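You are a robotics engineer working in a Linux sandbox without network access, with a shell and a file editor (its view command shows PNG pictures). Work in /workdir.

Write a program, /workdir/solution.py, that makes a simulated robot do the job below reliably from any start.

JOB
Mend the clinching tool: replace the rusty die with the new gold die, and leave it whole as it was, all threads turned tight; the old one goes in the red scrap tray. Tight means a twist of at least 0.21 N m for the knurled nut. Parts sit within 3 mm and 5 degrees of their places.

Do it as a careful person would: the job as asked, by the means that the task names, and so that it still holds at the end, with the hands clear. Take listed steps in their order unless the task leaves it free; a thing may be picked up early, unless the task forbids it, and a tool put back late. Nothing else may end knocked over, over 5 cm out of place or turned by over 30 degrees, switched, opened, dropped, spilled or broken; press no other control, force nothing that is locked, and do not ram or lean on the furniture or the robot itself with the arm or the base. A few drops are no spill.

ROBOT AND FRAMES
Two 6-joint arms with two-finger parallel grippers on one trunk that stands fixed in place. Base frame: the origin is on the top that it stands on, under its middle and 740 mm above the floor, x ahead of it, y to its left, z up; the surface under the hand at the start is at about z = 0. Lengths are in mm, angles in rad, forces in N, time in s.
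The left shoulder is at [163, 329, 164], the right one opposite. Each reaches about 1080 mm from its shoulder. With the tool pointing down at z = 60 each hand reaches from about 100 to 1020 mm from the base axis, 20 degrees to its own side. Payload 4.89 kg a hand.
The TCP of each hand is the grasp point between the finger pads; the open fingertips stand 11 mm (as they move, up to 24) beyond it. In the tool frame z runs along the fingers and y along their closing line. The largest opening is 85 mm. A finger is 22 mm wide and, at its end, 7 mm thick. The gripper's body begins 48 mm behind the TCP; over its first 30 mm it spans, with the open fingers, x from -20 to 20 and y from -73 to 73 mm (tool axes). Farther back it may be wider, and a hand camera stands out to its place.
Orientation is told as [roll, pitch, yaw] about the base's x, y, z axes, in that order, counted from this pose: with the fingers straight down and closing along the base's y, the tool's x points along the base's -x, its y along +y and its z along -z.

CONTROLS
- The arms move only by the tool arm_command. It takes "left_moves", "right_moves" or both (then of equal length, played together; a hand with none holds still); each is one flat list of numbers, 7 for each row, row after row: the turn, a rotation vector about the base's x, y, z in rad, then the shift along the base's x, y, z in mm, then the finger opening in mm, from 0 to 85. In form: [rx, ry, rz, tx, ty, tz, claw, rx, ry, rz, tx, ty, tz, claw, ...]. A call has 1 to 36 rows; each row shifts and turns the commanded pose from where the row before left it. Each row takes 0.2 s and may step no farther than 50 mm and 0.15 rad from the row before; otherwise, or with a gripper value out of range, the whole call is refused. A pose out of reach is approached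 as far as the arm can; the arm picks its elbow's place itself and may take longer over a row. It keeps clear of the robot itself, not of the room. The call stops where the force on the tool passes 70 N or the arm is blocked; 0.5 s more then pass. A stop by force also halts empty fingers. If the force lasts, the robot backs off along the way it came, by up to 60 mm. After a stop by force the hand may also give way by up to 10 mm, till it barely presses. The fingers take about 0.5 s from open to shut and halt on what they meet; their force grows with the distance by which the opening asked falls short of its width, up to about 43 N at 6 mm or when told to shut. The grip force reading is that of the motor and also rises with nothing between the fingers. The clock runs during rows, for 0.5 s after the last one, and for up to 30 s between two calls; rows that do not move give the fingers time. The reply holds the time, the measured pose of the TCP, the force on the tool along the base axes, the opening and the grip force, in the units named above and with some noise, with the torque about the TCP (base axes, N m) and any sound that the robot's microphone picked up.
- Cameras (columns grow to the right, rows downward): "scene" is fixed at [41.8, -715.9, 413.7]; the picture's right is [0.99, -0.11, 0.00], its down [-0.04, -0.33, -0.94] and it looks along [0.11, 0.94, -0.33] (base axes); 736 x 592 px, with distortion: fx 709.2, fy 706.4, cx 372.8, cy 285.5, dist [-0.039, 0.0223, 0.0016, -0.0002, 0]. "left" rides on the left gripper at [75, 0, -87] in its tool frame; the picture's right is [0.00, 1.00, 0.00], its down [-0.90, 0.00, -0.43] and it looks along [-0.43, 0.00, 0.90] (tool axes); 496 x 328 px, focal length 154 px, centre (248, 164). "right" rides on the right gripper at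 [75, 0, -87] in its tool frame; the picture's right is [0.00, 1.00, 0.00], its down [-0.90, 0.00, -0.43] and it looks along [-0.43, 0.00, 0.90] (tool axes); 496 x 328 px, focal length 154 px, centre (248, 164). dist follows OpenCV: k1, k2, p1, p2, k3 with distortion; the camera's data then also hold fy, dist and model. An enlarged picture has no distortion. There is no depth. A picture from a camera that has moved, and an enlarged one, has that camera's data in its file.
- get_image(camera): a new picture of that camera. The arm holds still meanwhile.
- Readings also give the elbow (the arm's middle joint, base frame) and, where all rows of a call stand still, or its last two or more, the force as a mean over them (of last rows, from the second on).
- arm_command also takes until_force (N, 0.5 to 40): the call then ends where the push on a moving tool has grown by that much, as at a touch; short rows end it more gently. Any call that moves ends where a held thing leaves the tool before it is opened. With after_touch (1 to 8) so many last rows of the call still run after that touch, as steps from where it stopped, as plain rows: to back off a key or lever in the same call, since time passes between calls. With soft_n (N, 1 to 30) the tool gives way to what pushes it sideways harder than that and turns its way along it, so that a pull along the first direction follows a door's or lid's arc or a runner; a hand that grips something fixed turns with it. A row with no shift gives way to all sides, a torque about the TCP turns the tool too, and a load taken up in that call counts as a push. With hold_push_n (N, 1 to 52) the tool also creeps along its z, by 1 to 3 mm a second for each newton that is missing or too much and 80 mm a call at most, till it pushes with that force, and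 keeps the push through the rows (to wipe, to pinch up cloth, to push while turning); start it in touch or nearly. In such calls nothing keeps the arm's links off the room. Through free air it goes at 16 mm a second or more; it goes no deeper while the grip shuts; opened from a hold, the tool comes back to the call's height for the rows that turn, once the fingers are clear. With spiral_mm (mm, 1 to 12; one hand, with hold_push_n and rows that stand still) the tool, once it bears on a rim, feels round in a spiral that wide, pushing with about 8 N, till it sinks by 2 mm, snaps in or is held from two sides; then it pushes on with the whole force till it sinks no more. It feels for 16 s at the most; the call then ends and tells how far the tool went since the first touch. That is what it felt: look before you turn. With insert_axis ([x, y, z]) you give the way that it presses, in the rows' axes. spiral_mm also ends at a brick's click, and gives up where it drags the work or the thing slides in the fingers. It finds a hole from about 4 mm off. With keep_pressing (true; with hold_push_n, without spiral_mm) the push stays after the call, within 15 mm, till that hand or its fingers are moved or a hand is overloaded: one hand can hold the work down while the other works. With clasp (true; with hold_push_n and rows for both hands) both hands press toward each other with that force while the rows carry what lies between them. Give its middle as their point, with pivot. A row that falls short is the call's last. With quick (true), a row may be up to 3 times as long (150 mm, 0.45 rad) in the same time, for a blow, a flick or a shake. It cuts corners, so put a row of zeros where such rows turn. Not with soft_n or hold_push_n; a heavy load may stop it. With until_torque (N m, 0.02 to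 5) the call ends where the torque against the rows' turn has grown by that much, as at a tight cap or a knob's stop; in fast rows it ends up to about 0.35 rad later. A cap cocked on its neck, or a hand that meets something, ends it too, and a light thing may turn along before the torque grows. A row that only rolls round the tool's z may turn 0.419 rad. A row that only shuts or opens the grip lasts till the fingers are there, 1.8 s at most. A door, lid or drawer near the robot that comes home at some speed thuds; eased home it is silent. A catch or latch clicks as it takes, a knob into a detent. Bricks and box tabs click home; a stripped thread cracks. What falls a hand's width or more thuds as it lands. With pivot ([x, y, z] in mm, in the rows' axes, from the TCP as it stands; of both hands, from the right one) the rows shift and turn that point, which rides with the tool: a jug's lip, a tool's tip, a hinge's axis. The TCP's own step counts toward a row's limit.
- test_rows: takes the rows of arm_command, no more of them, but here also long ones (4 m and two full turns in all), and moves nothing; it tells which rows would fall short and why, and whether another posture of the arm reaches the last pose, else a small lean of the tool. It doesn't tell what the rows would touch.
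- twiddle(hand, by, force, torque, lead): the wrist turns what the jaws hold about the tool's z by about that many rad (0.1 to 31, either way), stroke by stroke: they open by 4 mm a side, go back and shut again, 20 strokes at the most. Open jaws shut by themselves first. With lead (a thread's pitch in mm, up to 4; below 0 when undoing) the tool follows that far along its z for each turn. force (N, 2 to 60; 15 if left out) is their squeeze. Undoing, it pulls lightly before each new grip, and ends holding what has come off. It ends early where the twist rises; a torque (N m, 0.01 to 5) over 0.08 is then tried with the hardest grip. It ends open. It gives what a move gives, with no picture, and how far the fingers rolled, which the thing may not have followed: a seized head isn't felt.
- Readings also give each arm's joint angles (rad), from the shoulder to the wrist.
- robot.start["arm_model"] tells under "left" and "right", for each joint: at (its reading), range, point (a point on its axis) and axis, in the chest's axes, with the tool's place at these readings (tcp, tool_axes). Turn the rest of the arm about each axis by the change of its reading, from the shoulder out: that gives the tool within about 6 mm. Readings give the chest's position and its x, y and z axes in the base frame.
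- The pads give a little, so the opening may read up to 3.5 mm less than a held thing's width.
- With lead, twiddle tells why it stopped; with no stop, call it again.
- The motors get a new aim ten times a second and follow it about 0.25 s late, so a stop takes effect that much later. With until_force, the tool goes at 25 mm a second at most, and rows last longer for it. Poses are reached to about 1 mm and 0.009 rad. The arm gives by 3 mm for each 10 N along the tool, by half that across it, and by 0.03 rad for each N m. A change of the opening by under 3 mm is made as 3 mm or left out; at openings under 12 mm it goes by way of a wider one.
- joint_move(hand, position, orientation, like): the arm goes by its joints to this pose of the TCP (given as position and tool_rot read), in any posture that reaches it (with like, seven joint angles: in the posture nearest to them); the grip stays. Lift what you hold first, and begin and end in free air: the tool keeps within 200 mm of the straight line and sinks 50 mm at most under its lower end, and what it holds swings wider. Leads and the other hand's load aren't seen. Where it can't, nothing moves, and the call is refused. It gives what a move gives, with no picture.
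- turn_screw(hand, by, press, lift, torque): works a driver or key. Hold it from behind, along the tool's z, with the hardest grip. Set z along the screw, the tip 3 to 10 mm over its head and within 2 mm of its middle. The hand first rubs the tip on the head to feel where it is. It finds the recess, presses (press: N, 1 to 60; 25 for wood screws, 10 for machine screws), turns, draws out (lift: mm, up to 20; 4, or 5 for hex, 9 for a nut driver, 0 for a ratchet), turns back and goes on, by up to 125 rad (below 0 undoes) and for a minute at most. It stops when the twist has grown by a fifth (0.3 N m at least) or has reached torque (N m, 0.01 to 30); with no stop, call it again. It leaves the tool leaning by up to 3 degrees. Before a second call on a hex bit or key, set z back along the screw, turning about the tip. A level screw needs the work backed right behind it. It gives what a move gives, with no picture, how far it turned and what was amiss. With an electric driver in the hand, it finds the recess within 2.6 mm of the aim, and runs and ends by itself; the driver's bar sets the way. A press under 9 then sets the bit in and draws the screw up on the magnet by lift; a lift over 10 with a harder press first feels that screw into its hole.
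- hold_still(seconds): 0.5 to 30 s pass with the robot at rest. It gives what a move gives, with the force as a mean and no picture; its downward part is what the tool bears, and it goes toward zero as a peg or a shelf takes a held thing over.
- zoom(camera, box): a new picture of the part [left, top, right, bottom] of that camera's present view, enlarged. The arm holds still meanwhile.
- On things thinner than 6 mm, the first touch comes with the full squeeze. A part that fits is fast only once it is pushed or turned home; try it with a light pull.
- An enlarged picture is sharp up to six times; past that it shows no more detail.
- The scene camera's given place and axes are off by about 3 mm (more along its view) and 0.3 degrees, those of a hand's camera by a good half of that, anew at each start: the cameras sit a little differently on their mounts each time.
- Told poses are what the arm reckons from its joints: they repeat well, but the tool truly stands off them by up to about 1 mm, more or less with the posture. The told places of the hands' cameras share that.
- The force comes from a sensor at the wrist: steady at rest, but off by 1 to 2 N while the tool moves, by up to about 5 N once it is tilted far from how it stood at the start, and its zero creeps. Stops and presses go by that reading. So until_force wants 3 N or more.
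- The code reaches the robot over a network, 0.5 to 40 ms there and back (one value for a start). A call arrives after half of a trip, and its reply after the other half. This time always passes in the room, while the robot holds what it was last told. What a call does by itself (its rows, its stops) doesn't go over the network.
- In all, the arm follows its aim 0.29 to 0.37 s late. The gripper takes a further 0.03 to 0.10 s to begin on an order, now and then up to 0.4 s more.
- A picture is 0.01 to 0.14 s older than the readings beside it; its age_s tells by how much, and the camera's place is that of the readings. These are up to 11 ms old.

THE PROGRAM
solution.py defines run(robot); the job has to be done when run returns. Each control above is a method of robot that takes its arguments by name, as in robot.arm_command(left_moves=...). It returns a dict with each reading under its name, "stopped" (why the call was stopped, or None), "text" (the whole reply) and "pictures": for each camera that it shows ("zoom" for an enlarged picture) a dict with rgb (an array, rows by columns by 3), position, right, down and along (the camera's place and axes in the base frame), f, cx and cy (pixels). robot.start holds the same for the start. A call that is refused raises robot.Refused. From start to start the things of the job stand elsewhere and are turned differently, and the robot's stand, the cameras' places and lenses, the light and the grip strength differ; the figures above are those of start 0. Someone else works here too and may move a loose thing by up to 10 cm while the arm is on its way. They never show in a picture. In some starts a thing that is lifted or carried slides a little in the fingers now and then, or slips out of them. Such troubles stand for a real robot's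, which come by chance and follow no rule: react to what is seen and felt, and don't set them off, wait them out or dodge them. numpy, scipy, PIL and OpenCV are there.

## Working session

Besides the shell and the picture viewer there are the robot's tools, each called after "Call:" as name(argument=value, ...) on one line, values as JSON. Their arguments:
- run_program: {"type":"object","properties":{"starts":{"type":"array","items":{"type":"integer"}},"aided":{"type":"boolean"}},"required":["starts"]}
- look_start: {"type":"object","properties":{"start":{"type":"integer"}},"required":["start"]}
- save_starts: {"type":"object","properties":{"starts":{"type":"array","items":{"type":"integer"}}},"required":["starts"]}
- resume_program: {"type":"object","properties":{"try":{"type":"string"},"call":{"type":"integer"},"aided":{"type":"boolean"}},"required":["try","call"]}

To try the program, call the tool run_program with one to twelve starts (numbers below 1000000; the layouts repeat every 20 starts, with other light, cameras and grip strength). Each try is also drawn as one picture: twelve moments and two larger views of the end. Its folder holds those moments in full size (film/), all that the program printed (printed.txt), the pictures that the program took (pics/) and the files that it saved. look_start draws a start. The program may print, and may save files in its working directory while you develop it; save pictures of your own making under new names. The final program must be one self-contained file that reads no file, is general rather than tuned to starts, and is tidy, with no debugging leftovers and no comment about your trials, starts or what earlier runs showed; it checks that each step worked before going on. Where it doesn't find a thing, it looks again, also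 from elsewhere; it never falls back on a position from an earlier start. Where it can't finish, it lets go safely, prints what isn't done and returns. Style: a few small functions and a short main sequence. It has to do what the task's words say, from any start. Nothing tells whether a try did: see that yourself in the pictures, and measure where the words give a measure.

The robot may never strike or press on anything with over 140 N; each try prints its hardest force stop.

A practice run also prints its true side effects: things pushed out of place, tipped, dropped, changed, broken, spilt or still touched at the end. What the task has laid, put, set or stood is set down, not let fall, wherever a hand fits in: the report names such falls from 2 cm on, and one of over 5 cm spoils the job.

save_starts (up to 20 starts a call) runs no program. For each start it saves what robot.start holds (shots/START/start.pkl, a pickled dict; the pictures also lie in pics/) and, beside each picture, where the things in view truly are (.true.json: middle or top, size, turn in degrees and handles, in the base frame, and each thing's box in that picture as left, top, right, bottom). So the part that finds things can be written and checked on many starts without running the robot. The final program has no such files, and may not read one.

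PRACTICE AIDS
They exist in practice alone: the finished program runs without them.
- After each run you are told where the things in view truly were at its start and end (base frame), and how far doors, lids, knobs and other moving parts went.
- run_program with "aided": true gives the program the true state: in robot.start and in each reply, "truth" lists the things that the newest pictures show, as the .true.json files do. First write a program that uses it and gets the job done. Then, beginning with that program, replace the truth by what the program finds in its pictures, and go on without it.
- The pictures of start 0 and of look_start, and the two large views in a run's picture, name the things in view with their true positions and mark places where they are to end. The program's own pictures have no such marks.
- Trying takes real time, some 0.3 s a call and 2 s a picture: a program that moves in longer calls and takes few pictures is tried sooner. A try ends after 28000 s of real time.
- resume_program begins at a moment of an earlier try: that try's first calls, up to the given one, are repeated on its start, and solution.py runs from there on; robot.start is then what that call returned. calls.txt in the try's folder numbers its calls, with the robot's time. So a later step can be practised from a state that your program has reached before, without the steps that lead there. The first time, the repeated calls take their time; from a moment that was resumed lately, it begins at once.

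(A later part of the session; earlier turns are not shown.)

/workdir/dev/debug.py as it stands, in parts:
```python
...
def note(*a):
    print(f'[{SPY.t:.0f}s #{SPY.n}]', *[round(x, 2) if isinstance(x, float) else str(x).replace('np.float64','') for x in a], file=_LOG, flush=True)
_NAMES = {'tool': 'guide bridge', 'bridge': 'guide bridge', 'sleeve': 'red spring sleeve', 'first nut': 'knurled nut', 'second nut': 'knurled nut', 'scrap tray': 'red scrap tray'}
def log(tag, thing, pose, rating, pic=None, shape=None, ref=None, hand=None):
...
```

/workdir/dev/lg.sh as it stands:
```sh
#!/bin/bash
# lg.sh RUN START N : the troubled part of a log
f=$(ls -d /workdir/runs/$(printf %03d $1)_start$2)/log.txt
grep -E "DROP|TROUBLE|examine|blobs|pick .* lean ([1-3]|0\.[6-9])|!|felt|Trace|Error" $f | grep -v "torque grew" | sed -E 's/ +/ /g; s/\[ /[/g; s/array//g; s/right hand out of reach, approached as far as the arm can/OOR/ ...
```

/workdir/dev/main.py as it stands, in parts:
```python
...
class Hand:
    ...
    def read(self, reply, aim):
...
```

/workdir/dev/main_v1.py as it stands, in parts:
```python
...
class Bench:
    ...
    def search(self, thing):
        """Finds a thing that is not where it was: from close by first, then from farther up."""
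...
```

```bash
cd /workdir; for s in 89 90 91 84 82; do echo == $s; dev/lg.sh 20 $s 400 165 | grep -v "examined" | awk '!seen[substr($0,index($0,"]"),38)]++' | head -24; done
```

```text
== 89
[15s #5] blobs gold die [(([197., 358.]), 85)]
[70s #39] DROP sleeve row 5 at [131.2 168.5 51.7]
[73s #41] TROUBLE the sleeve slipped
[77s #44] blobs sleeve [(([116., 136.]), 97)]
[87s #50] examine sleeve [114.9 136.9 -0.4] yaw 0.0 r 0.95 ([115.0, 137.0], 0.0, -88.0, 0)
[97s #54] TROUBLE the sleeve is not where it should be
[101s #57] blobs sleeve [(([60., 129.]), 87)]
[111s #63] examine sleeve [60. 128.3 -0.2] yaw 0.0 r 0.96 ([60.0, 129.0], 0.0, -89.0, 0)
[239s #136] DROP first nut row 14 at [231.4 273.2 39.8]
[241s #138] TROUBLE the first nut slipped
[245s #141] blobs first nut [(([239., 81.]), 347), (([236., -7.]), 44), (([236., 68.]), 37), (([262., 271.]), 60), (([354., 468.]), 34)]
[281s #153] examine first nut [262.9 270.1 0.6] yaw 0.0 tilt 1 r 0.79 ([263.0, 270.0], 0.0, -13.0, 0)
[445s #289] DROP rusty die row 11 at [197.4 -115.5 83.2]
[447s #291] TROUBLE the rusty die slipped
[453s #294] blobs rusty die [(([224., -29.]), 73)]
[463s #300] examine rusty die [223.6 -27.7 25.4] yaw 180.0 tilt 178 r 0.74 ([223.0, -28.0], 0.0, -13.0, 180)
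[473s #307] pick rusty die lean 3.14 at [224.2 -28.5 61.44 0. -0. 1.72]
[494s #324] blobs rusty die [(([155., 272.]), 61)]
[504s #330] examine rusty die [153.4 272.8 25.5] yaw -180.0 tilt 179 r 0.75 ([153.0, 273.0], 0.0, -22.0, 180)
[514s #350] pick rusty die lean 2.35 at [165.07 268.27 62.42 -0. 0.79 -0.35]
[539s #377] blobs rusty die [(([400., -224.]), 66), (([531., -134.]), 29)]
[549s #383] examine rusty die [399.2 -237.5 14.3] yaw -85.8 tilt 90 r 0.70 ([400.0, -225.0], -5.0, 0.0, 90)
[560s #396] pick rusty die lean 2.35 at [398.5 -238.1 53.82 0. -0.78 1.53]
[578s #423] blobs rusty die [(([394., -224.]), 62), (([530., -135.]), 30)]
== 90
[18s #5] blobs gold die [(([12., 281.]), 79)]
[52s #21] DROP punch row 6 at [214.3 238. 104.7]
[54s #23] TROUBLE the punch slipped
[58s #26] blobs punch [(([157., 19.]), 46), (([181., 132.]), 188), (([202., 232.]), 58), (([202., 19.]), 53), (([268., -195.]), 24)]
[98s #38] examine punch [201.4 186.7 25.9] yaw -96.2 tilt 104 r 0.53 ([201.0, 213.0], -2.0, 54.0, 103)
[118s #57] pick punch lean 2.35 at [201.1 218.9 59.12 0. 0.54 -1.56]
[142s #76] blobs punch [(([256., -179.]), 30), (([333., -178.]), 91), (([439., -86.]), 394)]
[154s #82] examine punch [333.2 -210.8 4.2] yaw 85.6 tilt 79 r 0.53 ([333.0, -184.0], -11.0, -52.0, 78)
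[161s #90] pick punch lean 2.35 at [333.21 -184.24 51.08 0. 0.99 -1.57]
[180s #112] blobs punch [(([266., -309.]), 27), (([331., -189.]), 95), (([438., -85.]), 428)]
[191s #118] examine punch [331. -222. 4.3] yaw 85.6 tilt 78 r 0.54 ([330.0, -195.0], -11.0, -52.0, 78)
[198s #126] pick punch lean 2.35 at [330.65 -195.37 50.96 0. 0.99 -1.55]
[217s #148] blobs punch [(([263., -312.]), 27), (([330., -190.]), 86), (([438., -84.]), 422)]
[228s #154] examine punch [329.2 -222.7 4.1] yaw 85.6 tilt 78 r 0.53 ([330.0, -196.0], -11.0, -53.0, 78)
[239s #158] pick punch lean 1.36 at [329.93 -174.91 54.77 0. 0. 1.55]
[261s #175] blobs punch [(([66., 208.]), 101), (([157., -211.]), 39), (([169., -286.]), 28), (([179., 102.]), 162), (([265., -285.]), 249), (([227., 43.]), 27), (([2
[331s #193] examine punch [65. 174.6 4.2] yaw 94.4 tilt 79 r 0.52 ([65.0, 201.0], -11.0, -52.0, 78)
[352s #209] pick punch lean 1.36 at [65.53 224.2 54.59 -0. 0. 1.56]
[369s #226] blobs punch [(([67., 208.]), 95), (([156., -190.]), 42), (([164., -260.]), 28), (([178., 104.]), 173), (([269., -291.]), 218), (([225., 121.]), 28)]
[435s #244] examine punch [65.6 174.2 3.9] yaw 85.6 tilt 78 r 0.52 ([66.0, 201.0], -11.0, -52.0, 78)
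[447s #260] pick punch lean 1.36 at [65.7 222.22 54.44 0. 0. 1.57]
[464s #277] blobs punch [(([67., 207.]), 89), (([154., -194.]), 31), (([164., -258.]), 27), (([263., -301.]), 234), (([176., 37.]), 110), (([176., 149.]), 86), (([22
[530s #295] examine punch [65.8 173.9 4.2] yaw 84.0 tilt 78 r 0.52 ([66.0, 200.0], -11.0, -52.0, 78)
[553s #311] pick punch lean 1.36 at [65.2 221.66 54.2 -0. 0. 1.57]
== 91
[15s #5] blobs gold die [(([145., 243.]), 40)]
[301s #171] DROP bridge row 9 at [54.3 187.3 67.8]
[304s #173] TROUBLE the bridge slipped
[308s #176] blobs bridge [(([105., 158.]), 599)]
[318s #182] examine bridge [105.4 164.3 0.9] yaw -93.0 tilt 5 r 0.77 ([104.0, 164.0], 0.0, -93.0, 0)
[433s #247] DROP bridge row 11 at [213.7 107.3 109.9]
[439s #252] blobs bridge [(([143., -24.]), 12), (([155., 132.]), 707)]
[450s #258] examine bridge [155.8 131. 0.9] yaw -84.6 tilt 5 r 0.86 ([154.0, 131.0], 0.0, -85.0, 0)
[491s #263] TROUBLE the bridge or its place is out of reach
[494s #266] blobs bridge [(([147., 131.]), 721), (([143., -24.]), 13)]
[504s #272] examine bridge [146.2 131.7 0.5] yaw 94.8 tilt 2 r 0.82 ([146.0, 131.0], 0.0, -85.0, 0)
[545s #293] TROUBLE the first nut is not where it should be
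[549s #296] blobs first nut [(([142., -23.]), 69), (([238., 115.]), 275), (([235., -251.]), 22), (([237., 133.]), 35), (([238., 62.]), 25), (([237., 207.]), 29), (([
[615s #317] blobs first nut [(([143., -23.]), 68), (([314., -325.]), 373)]
[650s #329] examine first nut [142.5 -23.7 1.3] yaw 0.0 tilt 2 r 0.78 ([143.0, -24.0], 0.0, -8.0, 0)
[668s #341] DROP first nut row 3 at [204.9 22.7 110.7]
[670s #343] TROUBLE the first nut slipped
[674s #346] blobs first nut [(([150., -59.]), 40), (([239., 117.]), 369), (([259., -234.]), 84), (([242., 114.]), 27), (([335., -349.]), 244)]
[744s #367] blobs first nut [(([151., -58.]), 31), (([320., -328.]), 357)]
[777s #379] examine first nut [157.4 -51.1 14.2] yaw 38.5 tilt 91 r 0.77 ([151.0, -58.0], -1.0, 135.0, 90)
[791s #387] pick first nut lean 1.57 at [149.59 -57.5 52.29 -0. 0. 3.91]
[810s #404] blobs first nut [(([235., 114.]), 289), (([235., 136.]), 27), (([235., -69.]), 27), (([236., 64.]), 27), (([236., 208.]), 34), (([338., -327.]), 207)]
[862s #422] examine first nut [235.9 -79.5 14.6] yaw -94.1 tilt 90 r 0.80 ([236.0, -71.0], -4.0, 0.0, 90)
[873s #430] pick first nut lean 0.9 at [235.95 -54.27 52.3 -0. 0.67 1.57]
== 84
[20s #6] blobs gold die [(([198., 283.]), 87)]
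[300s #172] DROP bridge row 7 at [179.5 -116.5 37.8]
[303s #174] TROUBLE the bridge slipped
[307s #177] blobs bridge [(([216., -71.]), 757)]
[317s #183] examine bridge [215.8 -72. 21.8] yaw 90.2 tilt 171 r 0.86 ([214.0, -72.0], 0.0, -90.0, 27)
[357s #188] TROUBLE the bridge or its place is out of reach
[360s #191] blobs bridge [(([209., -68.]), 715)]
[370s #197] examine bridge [207.9 -69.6 0.1] yaw -90.2 r 0.88 ([207.0, -69.0], 0.0, -90.0, 0)
[396s #205] blobs bridge [(([204., -66.]), 717)]
[406s #211] examine bridge [204.1 -67.2 0.4] yaw 89.8 tilt 3 r 0.88 ([203.0, -67.0], 0.0, -90.0, 0)
[427s #215] ! ['stopped in row 7 (right hand): the force on the tool passed its limit at 70 N (the readings are from after the stop); ']
[427s #216] ! ['stopped in row 1 (right hand): the force on the tool passed its limit at 70 N (the readings are from after the stop); ']
[430s #219] blobs bridge [(([202., -66.]), 749)]
[441s #225] examine bridge [201.7 -66.6 -0.3] yaw -90.3 r 0.88 ([201.0, -66.0], 0.0, -90.0, 0)
[467s #233] blobs bridge [(([195., -61.]), 724)]
[477s #239] examine bridge [195.8 -63.3 -0.1] yaw -90.5 r 0.88 ([195.0, -63.0], 0.0, -91.0, 0)
[525s #281] DROP rusty die row 6 at [282.9 -127.3 92.3]
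[527s #283] TROUBLE the rusty die slipped
[532s #286] blobs rusty die [(([345., -402.]), 26), (([356., -223.]), 80)]
[542s #292] examine rusty die [351.2 -206.8 13.9] yaw 106.2 tilt 91 r 0.68 ([354.0, -219.0], -6.0, -164.0, 90)
[549s #299] pick rusty die lean 0.7 at [357.92 -233.01 52.77 0. 0.87 -1.32]
[590s #331] ! ['stopped in row 11 (right hand): the held thing left the tool; ']
[593s #333] TROUBLE the gold die slipped
[597s #336] blobs gold die [(([236., 167.]), 19)]
== 82
[22s #7] blobs gold die [(([181., 107.]), 69)]
[55s #23] DROP punch row 5 at [313. 169.6 115.3]
[57s #25] TROUBLE the punch slipped
[61s #28] blobs punch [(([282., 45.]), 241), (([357., 107.]), 88)]
[102s #40] examine punch [374.9 82.1 5. ] yaw 119.7 tilt 79 r 0.51 ([358.0, 103.0], -14.0, 31.0, 78)
[131s #45] TROUBLE the punch or its place is out of reach
[136s #48] blobs punch [(([295., 52.]), 139), (([324., 375.]), 18), (([365., 92.]), 82), (([474., -321.]), 42)]
[177s #60] examine punch [385.5 62.5 4.6] yaw 128.6 tilt 78 r 0.54 ([369.0, 84.0], -15.0, 26.0, 78)
[198s #68] blobs punch [(([294., 53.]), 135), (([361., 66.]), 92), (([482., -332.]), 26)]
[234s #80] examine punch [384.6 39.9 5.8] yaw 128.3 tilt 79 r 0.56 ([365.0, 59.0], -14.0, -113.0, 78)
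[257s #88] blobs punch [(([294., 60.]), 127), (([370., 49.]), 68), (([465., -430.]), 81), (([466., -310.]), 48)]
[326s #106] examine punch [394.2 19. 5.3] yaw 134.4 tilt 79 r 0.52 ([375.0, 39.0], -15.0, -126.0, 78)
[350s #109] pick punch lean 1.36 at [363.8 53.3 54.53 0. -0. 2.31]
[369s #126] blobs punch [(([279., 47.]), 236), (([281., -117.]), 92), (([370., -369.]), 72), (([381., -273.]), 28)]
[407s #138] examine punch [278.2 -150.4 5.6] yaw 94.6 tilt 79 r 0.48 ([279.0, -124.0], -15.0, -169.0, 78)
[429s #141] pick punch lean 0.7 at [281. -97.29 55.74 0. 0.66 1.54]
[443s #150] TROUBLE the fingers did not get round the punch
[446s #153] blobs punch [(([273., -134.]), 83), (([272., 52.]), 214), (([311., 59.]), 29)]
[486s #165] examine punch [273.4 -166.6 4.5] yaw 103.0 tilt 78 r 0.50 ([271.0, -140.0], -11.0, -173.0, 78)
[509s #168] pick punch lean 0.7 at [269.51 -112.6 55.74 -0. 0.66 1.64]
[527s #180] blobs punch [(([262., -137.]), 81), (([273., 62.]), 179), (([311., 62.]), 28), (([398., -265.]), 30)]
[567s #192] examine punch [269.7 -168.9 5.4] yaw 111.6 tilt 79 r 0.49 ([262.0, -143.0], -15.0, -176.0, 78)
[923s #407] DROP bridge row 5 at [227.2 -33.9 94.4]
[925s #409] TROUBLE the bridge slipped
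```

```bash
cd /workdir; f() { awk -F'[[s]' -v a=$2 -v b=$3 '$2>=a && $2<=b' runs/020_start$1/log.txt | grep -v "blobs\|examined\|travel\|done up\|undone" | sed -E 's/ +/ /g; s/\[ /[/g; s/np.float64//g' | cut -c1-175; }; echo 80; f 80 850 900 | head -12; echo 90; f 90 1050 1150 | head -14; echo 89; f 89 900 970 | tail -9; echo 82; f 82 425 445; echo 84; f 84 405 430;  grep -E "^(20[0-9]|21[0-7]) " runs/020_start84/calls.txt | tr '\n' ';'; echo 87; grep -m3 "examined punch \[1[56]" runs/020_start87/log.txt;  grep -E "^(2[6-9]|[3-5][0-9]) " runs/020_start87/calls.txt | awk '{print $4}' | uniq -c | tr '\n' ';'
```

```text
80
[861s #566] pick first nut lean 2.35 at [181.3 134.21 105.75 -0. 0.56 -1.42]
[861s #567] measure first nut [180.6 141.8 72. ] yaw 94.7 tilt 167 r 0.42 d [0.59 -2.46 0. ] rot [-0. -0. -0.07] ([180.0, 141.0], 56.0, -107.0, 180)
[866s #570] gripped at [181.2 131.9 83.4] yaw -1.49 off [-0.3 0.2 -0.1] w 27.5 F [0.7 -1. -0.8] T 0.06 
[868s #571] lifted at [181.1 132.1 114.8] yaw -1.49 w 27.5 F [0.6 -0.8 -1.8] T 0.06 
[877s #588] kept first nut [270. 18.4 50.8] yaw -166.8 tilt 90 r 0.39 d [0.41 -0.12 -0. ] rot [0. 0. 0.] ([270.0, 26.0], 31.0, 30.0, 103)
[877s #588] slid first nut [269.9 17.8 52.4] yaw -91.5 tilt 103 r 0.51 d [1.07 -0.01 1.57] rot [-0. 0.22 0. ] ([270.0, 26.0], 31.0, 30.0, 103)
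[881s #590] lowered at [269.5 8.1 27.8] yaw 1.57 off [-0.5 0.1 5.7] w 27.2 F [0.7 -2. -2.1] T 0.14 STOP
[884s #591] TROUBLE the first nut did not go into its place
[884s #591] TROUBLE there is no place in reach for the first nut
[884s #591] TROUBLE there is no place in reach for the first nut
[884s #591] TROUBLE there is no place in reach for the first nut
[884s #591] TROUBLE there is no place in reach for the first nut
90
[1051s #577] lowered at [65.9 222.2 30.4] yaw 1.57 off [0.2 0.6 -0.3] w 27.5 F [0.9 0.9 1.6] T -0.01 STOP
[1054s #580] measure punch [66.8 173.9 4.6] yaw 90.9 tilt 78 r 0.38 d [0.82 0.07 0. ] rot [-0. -0. 0.02] ([66.0, 201.0], -11.0, -52.0, 78)
[1118s #601] examine punch [66.2 174.6 3.8] yaw 85.7 tilt 78 r 0.54 ([66.0, 201.0], -11.0, -52.0, 78)
[1129s #617] pick punch lean 1.36 at [65.3 221.9 54.44 0. 0. 1.57]
[1129s #618] measure punch [66. 174.2 4.6] yaw 89.6 tilt 78 r 0.38 d [-0.21 -0.46 0. ] rot [-0. 0. -0.01] ([66.0, 201.0], -11.0, -52.0, 78)
[1132s #621] gripped at [66. 221.9 31.2] yaw 1.56 off [-0.4 -0.2 0.8] w 27.5 F [1.2 0.3 0.8] T 0.0 
[1134s #622] lifted at [65.7 221.7 42.6] yaw 1.56 w 27.5 F [0.2 0.5 -1.1] T -0.02 
[1136s #626] kept punch [65.7 174.4 16.2] yaw 89.6 tilt 78 r 0.48 d [0.35 -0.22 0. ] rot [0. 0. 0.] ([66.0, 201.0], 0.0, -50.0, 78)
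[1136s #626] slid punch [65.7 174.4 16.1] yaw 89.6 tilt 78 r 0.48 d [0.41 -0.22 -0.14] rot [-0. -0. -0.] ([66.0, 201.0], 0.0, -50.0, 78)
[1138s #628] lowered at [65.8 221.3 31. ] yaw 1.57 off [0. 0.1 -0.2] w 27.5 F [0.6 0.7 0.9] T 0.0 STOP
[1140s #631] measure punch [66.4 173.3 4.6] yaw 91.3 tilt 78 r 0.39 d [0.43 -0.58 0. ] rot [-0. -0. 0.02] ([66.0, 200.0], -11.0, -51.0, 78)
[1143s #633] END
89
[948s #809] pick rusty die lean 1.57 at [149.02 276.9 52.94 -0. 0. 1.57]
[948s #810] measure rusty die [148.6 260.2 14. ] yaw 90.0 tilt 90 r 0.42 d [-0.18 -0.42 0. ] rot [-0. 0. 0.] ([149.0, 274.0], -6.0, 0.0, 90)
[952s #813] gripped at [148.6 276.2 29.1] yaw 1.56 off [-0.1 -0.5 -0.4] w 27.7 F [0.6 0.1 0.8] T 0.0 
[953s #814] lifted at [148.7 276.8 40.8] yaw 1.56 w 27.7 F [0.6 -0.3 -1. ] T -0.01 
[955s #818] kept rusty die [153.3 260.2 25.9] yaw 68.4 tilt 90 r 0.40 d [-0.13 -0.07 0. ] rot [0. 0. 0.] ([153.0, 274.0], 6.0, 1.0, 89)
[955s #818] slid rusty die [153.3 260.3 25.7] yaw 71.0 tilt 90 r 0.41 d [-0.01 -0.08 -0.18] rot [0. -0. 0.] ([153.0, 274.0], 6.0, 1.0, 89)
[957s #820] lowered at [153.1 276.3 29. ] yaw 1.57 off [0.2 0.2 -0.1] w 27.7 F [0.5 0.5 0.7] T 0.0 STOP
[960s #823] measure rusty die [154.7 260.7 14. ] yaw 89.6 tilt 90 r 0.41 d [1.74 0.69 0. ] rot [0. 0. -0.01] ([155.0, 274.0], -5.0, 0.0, 90)
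[963s #825] END
82
[429s #141] pick punch lean 0.7 at [281. -97.29 55.74 0. 0.66 1.54]
[429s #142] measure punch [279.1 -150.3 4.6] yaw 89.4 tilt 78 r 0.39 d [0.89 -0.08 0. ] rot [0. 0. 0.02] ([279.0, -124.0], -15.0, -169.0, 78)
[443s #150] TROUBLE the fingers did not get round the punch
84
[406s #211] examine bridge [204.1 -67.2 0.4] yaw 89.8 tilt 3 r 0.88 ([203.0, -67.0], 0.0, -90.0, 0)
[427s #215] ! ['stopped in row 7 (right hand): the force on the tool passed its limit at 70 N (the readings are from after the stop); the commanded pose is now the measured on
[427s #216] ! ['stopped in row 1 (right hand): the force on the tool passed its limit at 70 N (the readings are from after the stop); the commanded pose is now the measured on
[427s #216] TROUBLE the bridge or its place is out of reach
200 388.5 s arm_command;201 391.8 s arm_command;202 393.1 s arm_command;203 393.1 s test_rows;204 395.8 s arm_command;205 395.8 s zoom;206 396.0 s test_rows;207 399.9 s arm_command;208 399.9 s zoom;209 400.0 s test_rows;210 406.1 s arm_command;211 406.1 s zoom;212 419.3 s test_rows;213 423.2 s arm_command;214 424.9 s arm_command;215 426.8 s arm_command;216 427.3 s arm_command;217 427.4 s test_rows;87
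[90s #59] examined punch [157.89 361.68   0.  ]
[489s #226] examined punch [157.33 361.5    0.  ]
[876s #393] examined punch [159.16 361.4    0.  ]
      1 zoom;      1 test_rows;      1 arm_command;      1 zoom;      1 test_rows;      1 arm_command;      1 zoom;     11 test_rows;      2 arm_command;      1 zoom;     13 test_rows;
```

```bash
cd /workdir; python3 - <<'E'
import re,glob,numpy as np,pickle
N={'bridge': 'guide bridge', 'sleeve': 'red spring sleeve', 'first nut': 'knurled nut', 'second nut': 'knurled nut'}
rows=[]
for d in sorted(glob.glob('runs/01[7]_*')+glob.glob('runs/020_*')):
    L=open(d+'/log.txt').read().split('\n')
    for i,l in enumerate(L):
        m=re.search(r'DROP (.*) row (\d+) at \[(.*)\]',l)
        if not m: continue
        p=np.array(m[3].split(),float); res=None
        for k in L[i+1:]:
            if 'DROP' in k or '=====' in k: break
            e=re.search(r'examine '+m[1]+r' \[(.*?)\].* r (0\.\d+)',k)
            if e and float(e[2])>(0.55 if 'punch' not in m[1] else .47):
                q=np.array(e[1].split(),float); t=re.search(r'tilt (\d+)',k); res=(round(np.linalg.norm((q-p)[:2])),int(t[1]) if t else 0); break
        rows.append((m[1][-6:].strip(),round(p[2]),d[-2:],res))
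import itertools
for k,g in itertools.groupby(sorted(rows,key=lambda r:r[:2]),key=lambda r:r[0]): print(k,[r[1:] for r in g])
E
grep -A3 "DROP sleeve" runs/020_start91/log.txt | cut -c1-200; grep "travel" runs/020_start91/log.txt | tail -1 | cut -c1-200; grep -h "travel 2\|travel 1" runs/020_start8[18]/log.txt | cut -c1-220 | head -5
```

```text
bridge [(38, '83', (64, 0)), (38, '84', (57, 171)), (67, '47', (68, 2)), (68, '91', (56, 5)), (71, '58', (46, 2)), (89, '56', (34, 163)), (94, '82', (57, 0)), (107, '83', (59, 1)), (109, '41', (58, 0)), (110, '91', (63, 5))]
ld die [(60, '80', (39, 0)), (68, '41', (54, 72)), (68, '88', None)]
nd nut [(38, '83', (51, 1)), (39, '80', (33, 2)), (110, '84', (118, 179)), (111, '47', None), (111, '57', None)]
punch [(79, '58', (80, 79)), (79, '88', (74, 79)), (104, '49', (100, 100)), (105, '57', (61, 78)), (105, '87', None), (105, '90', (53, 104)), (106, '55', (27, 180)), (108, '47', (76, 79)), (115, '82', (107, 79)), (118, '86', None), (152, '81', None)]
sleeve [(43, '85', None), (44, '52', (66, 90)), (52, '89', (36, 0)), (71, '56', (12, 0)), (100, '55', (48, 90)), (104, '58', None), (104, '80', (80, 90))]
st nut [(39, '55', (45, 18)), (39, '80', (53, 2)), (40, '89', (32, 1)), (79, '57', (315, 91)), (110, '47', None), (110, '80', (126, 22)), (110, '84', (151, 0)), (111, '50', None), (111, '91', (88, 91))]
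ty die [(81, '41', None), (83, '89', (92, 178)), (84, '55', (59, 98)), (92, '84', (105, 91)), (103, '49', None), (118, '56', (65, 44))]
[1242s #633] travel 0 8 [[230, 273, 38], [230, 224, 74], [230, 176, 110]]
```

```bash
cd /workdir; grep -E "travel|=====" runs/020_start88/log.txt | cut -c1-200 | sed -n '4,40p' | grep -A1 -E "punch|die" ; tail -c 300 runs/020_start91/log.txt; grep -n -B6 -m1 "sleeve was not found" runs/020_start91/log.txt | cut -c1-120 | head -3; grep -A12 "put on the sleeve" runs/020_start91/log.txt | cut -c1-220; grep -h "heard" runs/020_*/log.txt | cut -c1-90 | head -20
```

```text
[33s #9] ===== take out the punch
[45s #19] travel 0 19 [[280, 100, 166], [293, 151, 153], [306, 202, 136], [319, 253, 106], [332, 305, 106], [345, 356, 106], [357, 407, 106]]
--
[340s #194] ===== scrap the rusty die
[350s #204] travel 0 15 [[280, 100, 98], [279, 48, 118], [278, -3, 110], [277, -55, 81], [276, -107, 81]]
[361s #212] ===== seat the gold die
[372s #222] travel 0 11 [[219, 260, 46], [238, 212, 88], [256, 164, 118], [274, 116, 98]]
--
[692s #422] ===== put in the punch
[797s #465] travel 0 19 [[359, 406, 105], [346, 355, 105], [333, 304, 79], [319, 253, 79], [306, 202, 135], [293, 151, 153], [280, 100, 165]]
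7  20.26   0.  ]
[4388s #2113] examined sleeve [310.65 409.86   0.  ]
[4407s #2139] examined sleeve [310.61 479.86   0.  ]
[4431s #2146] examined sleeve [ 288.92 -266.08    0.  ]
[4451s #2152] examined sleeve [ 306.82 -333.76    0.  ]
[4451s #2152] TROUBLE the sleeve was not found
[4460s #2154] END
255-[1465s #775] examined sleeve [195.37  20.22   0.  ]
256-[1484s #781] examined sleeve [265.37  20.26   0.  ]
257-[1504s #787] examined sleeve [310.65 409.86   0.  ]
[1329s #682] ===== put on the sleeve
[1333s #685] pick sleeve lean 0.0 at [ 85.84 192.2   65.47   0.     0.     1.57]
[1333s #686] measure sleeve [ 79.5 192.7   0. ] yaw 90.0  r 0.03 d [-6.36  0.96  0.  ] rot [0. 0. 0.] ([-98.0, 232.0], 0.0, 143.0, 0)
[1333s #686] TROUBLE the sleeve is not where it should be
[1337s #689] blobs sleeve []
[1347s #695] examined sleeve [ 85.86 191.77   0.  ]
[1357s #698] blobs sleeve []
[1360s #701] blobs sleeve []
[1365s #704] blobs sleeve []
[1368s #708] blobs sleeve [(array([ 108., -378.]), 18), (array([617., 629.]), 21)]
[1368s #710] examined sleeve [616.63 628.88   0.  ]
[1368s #742] examined sleeve [ 108.07 -378.2     0.  ]
[1376s #745] blobs sleeve []
[50s #21]   ! ['heard: thud']
```

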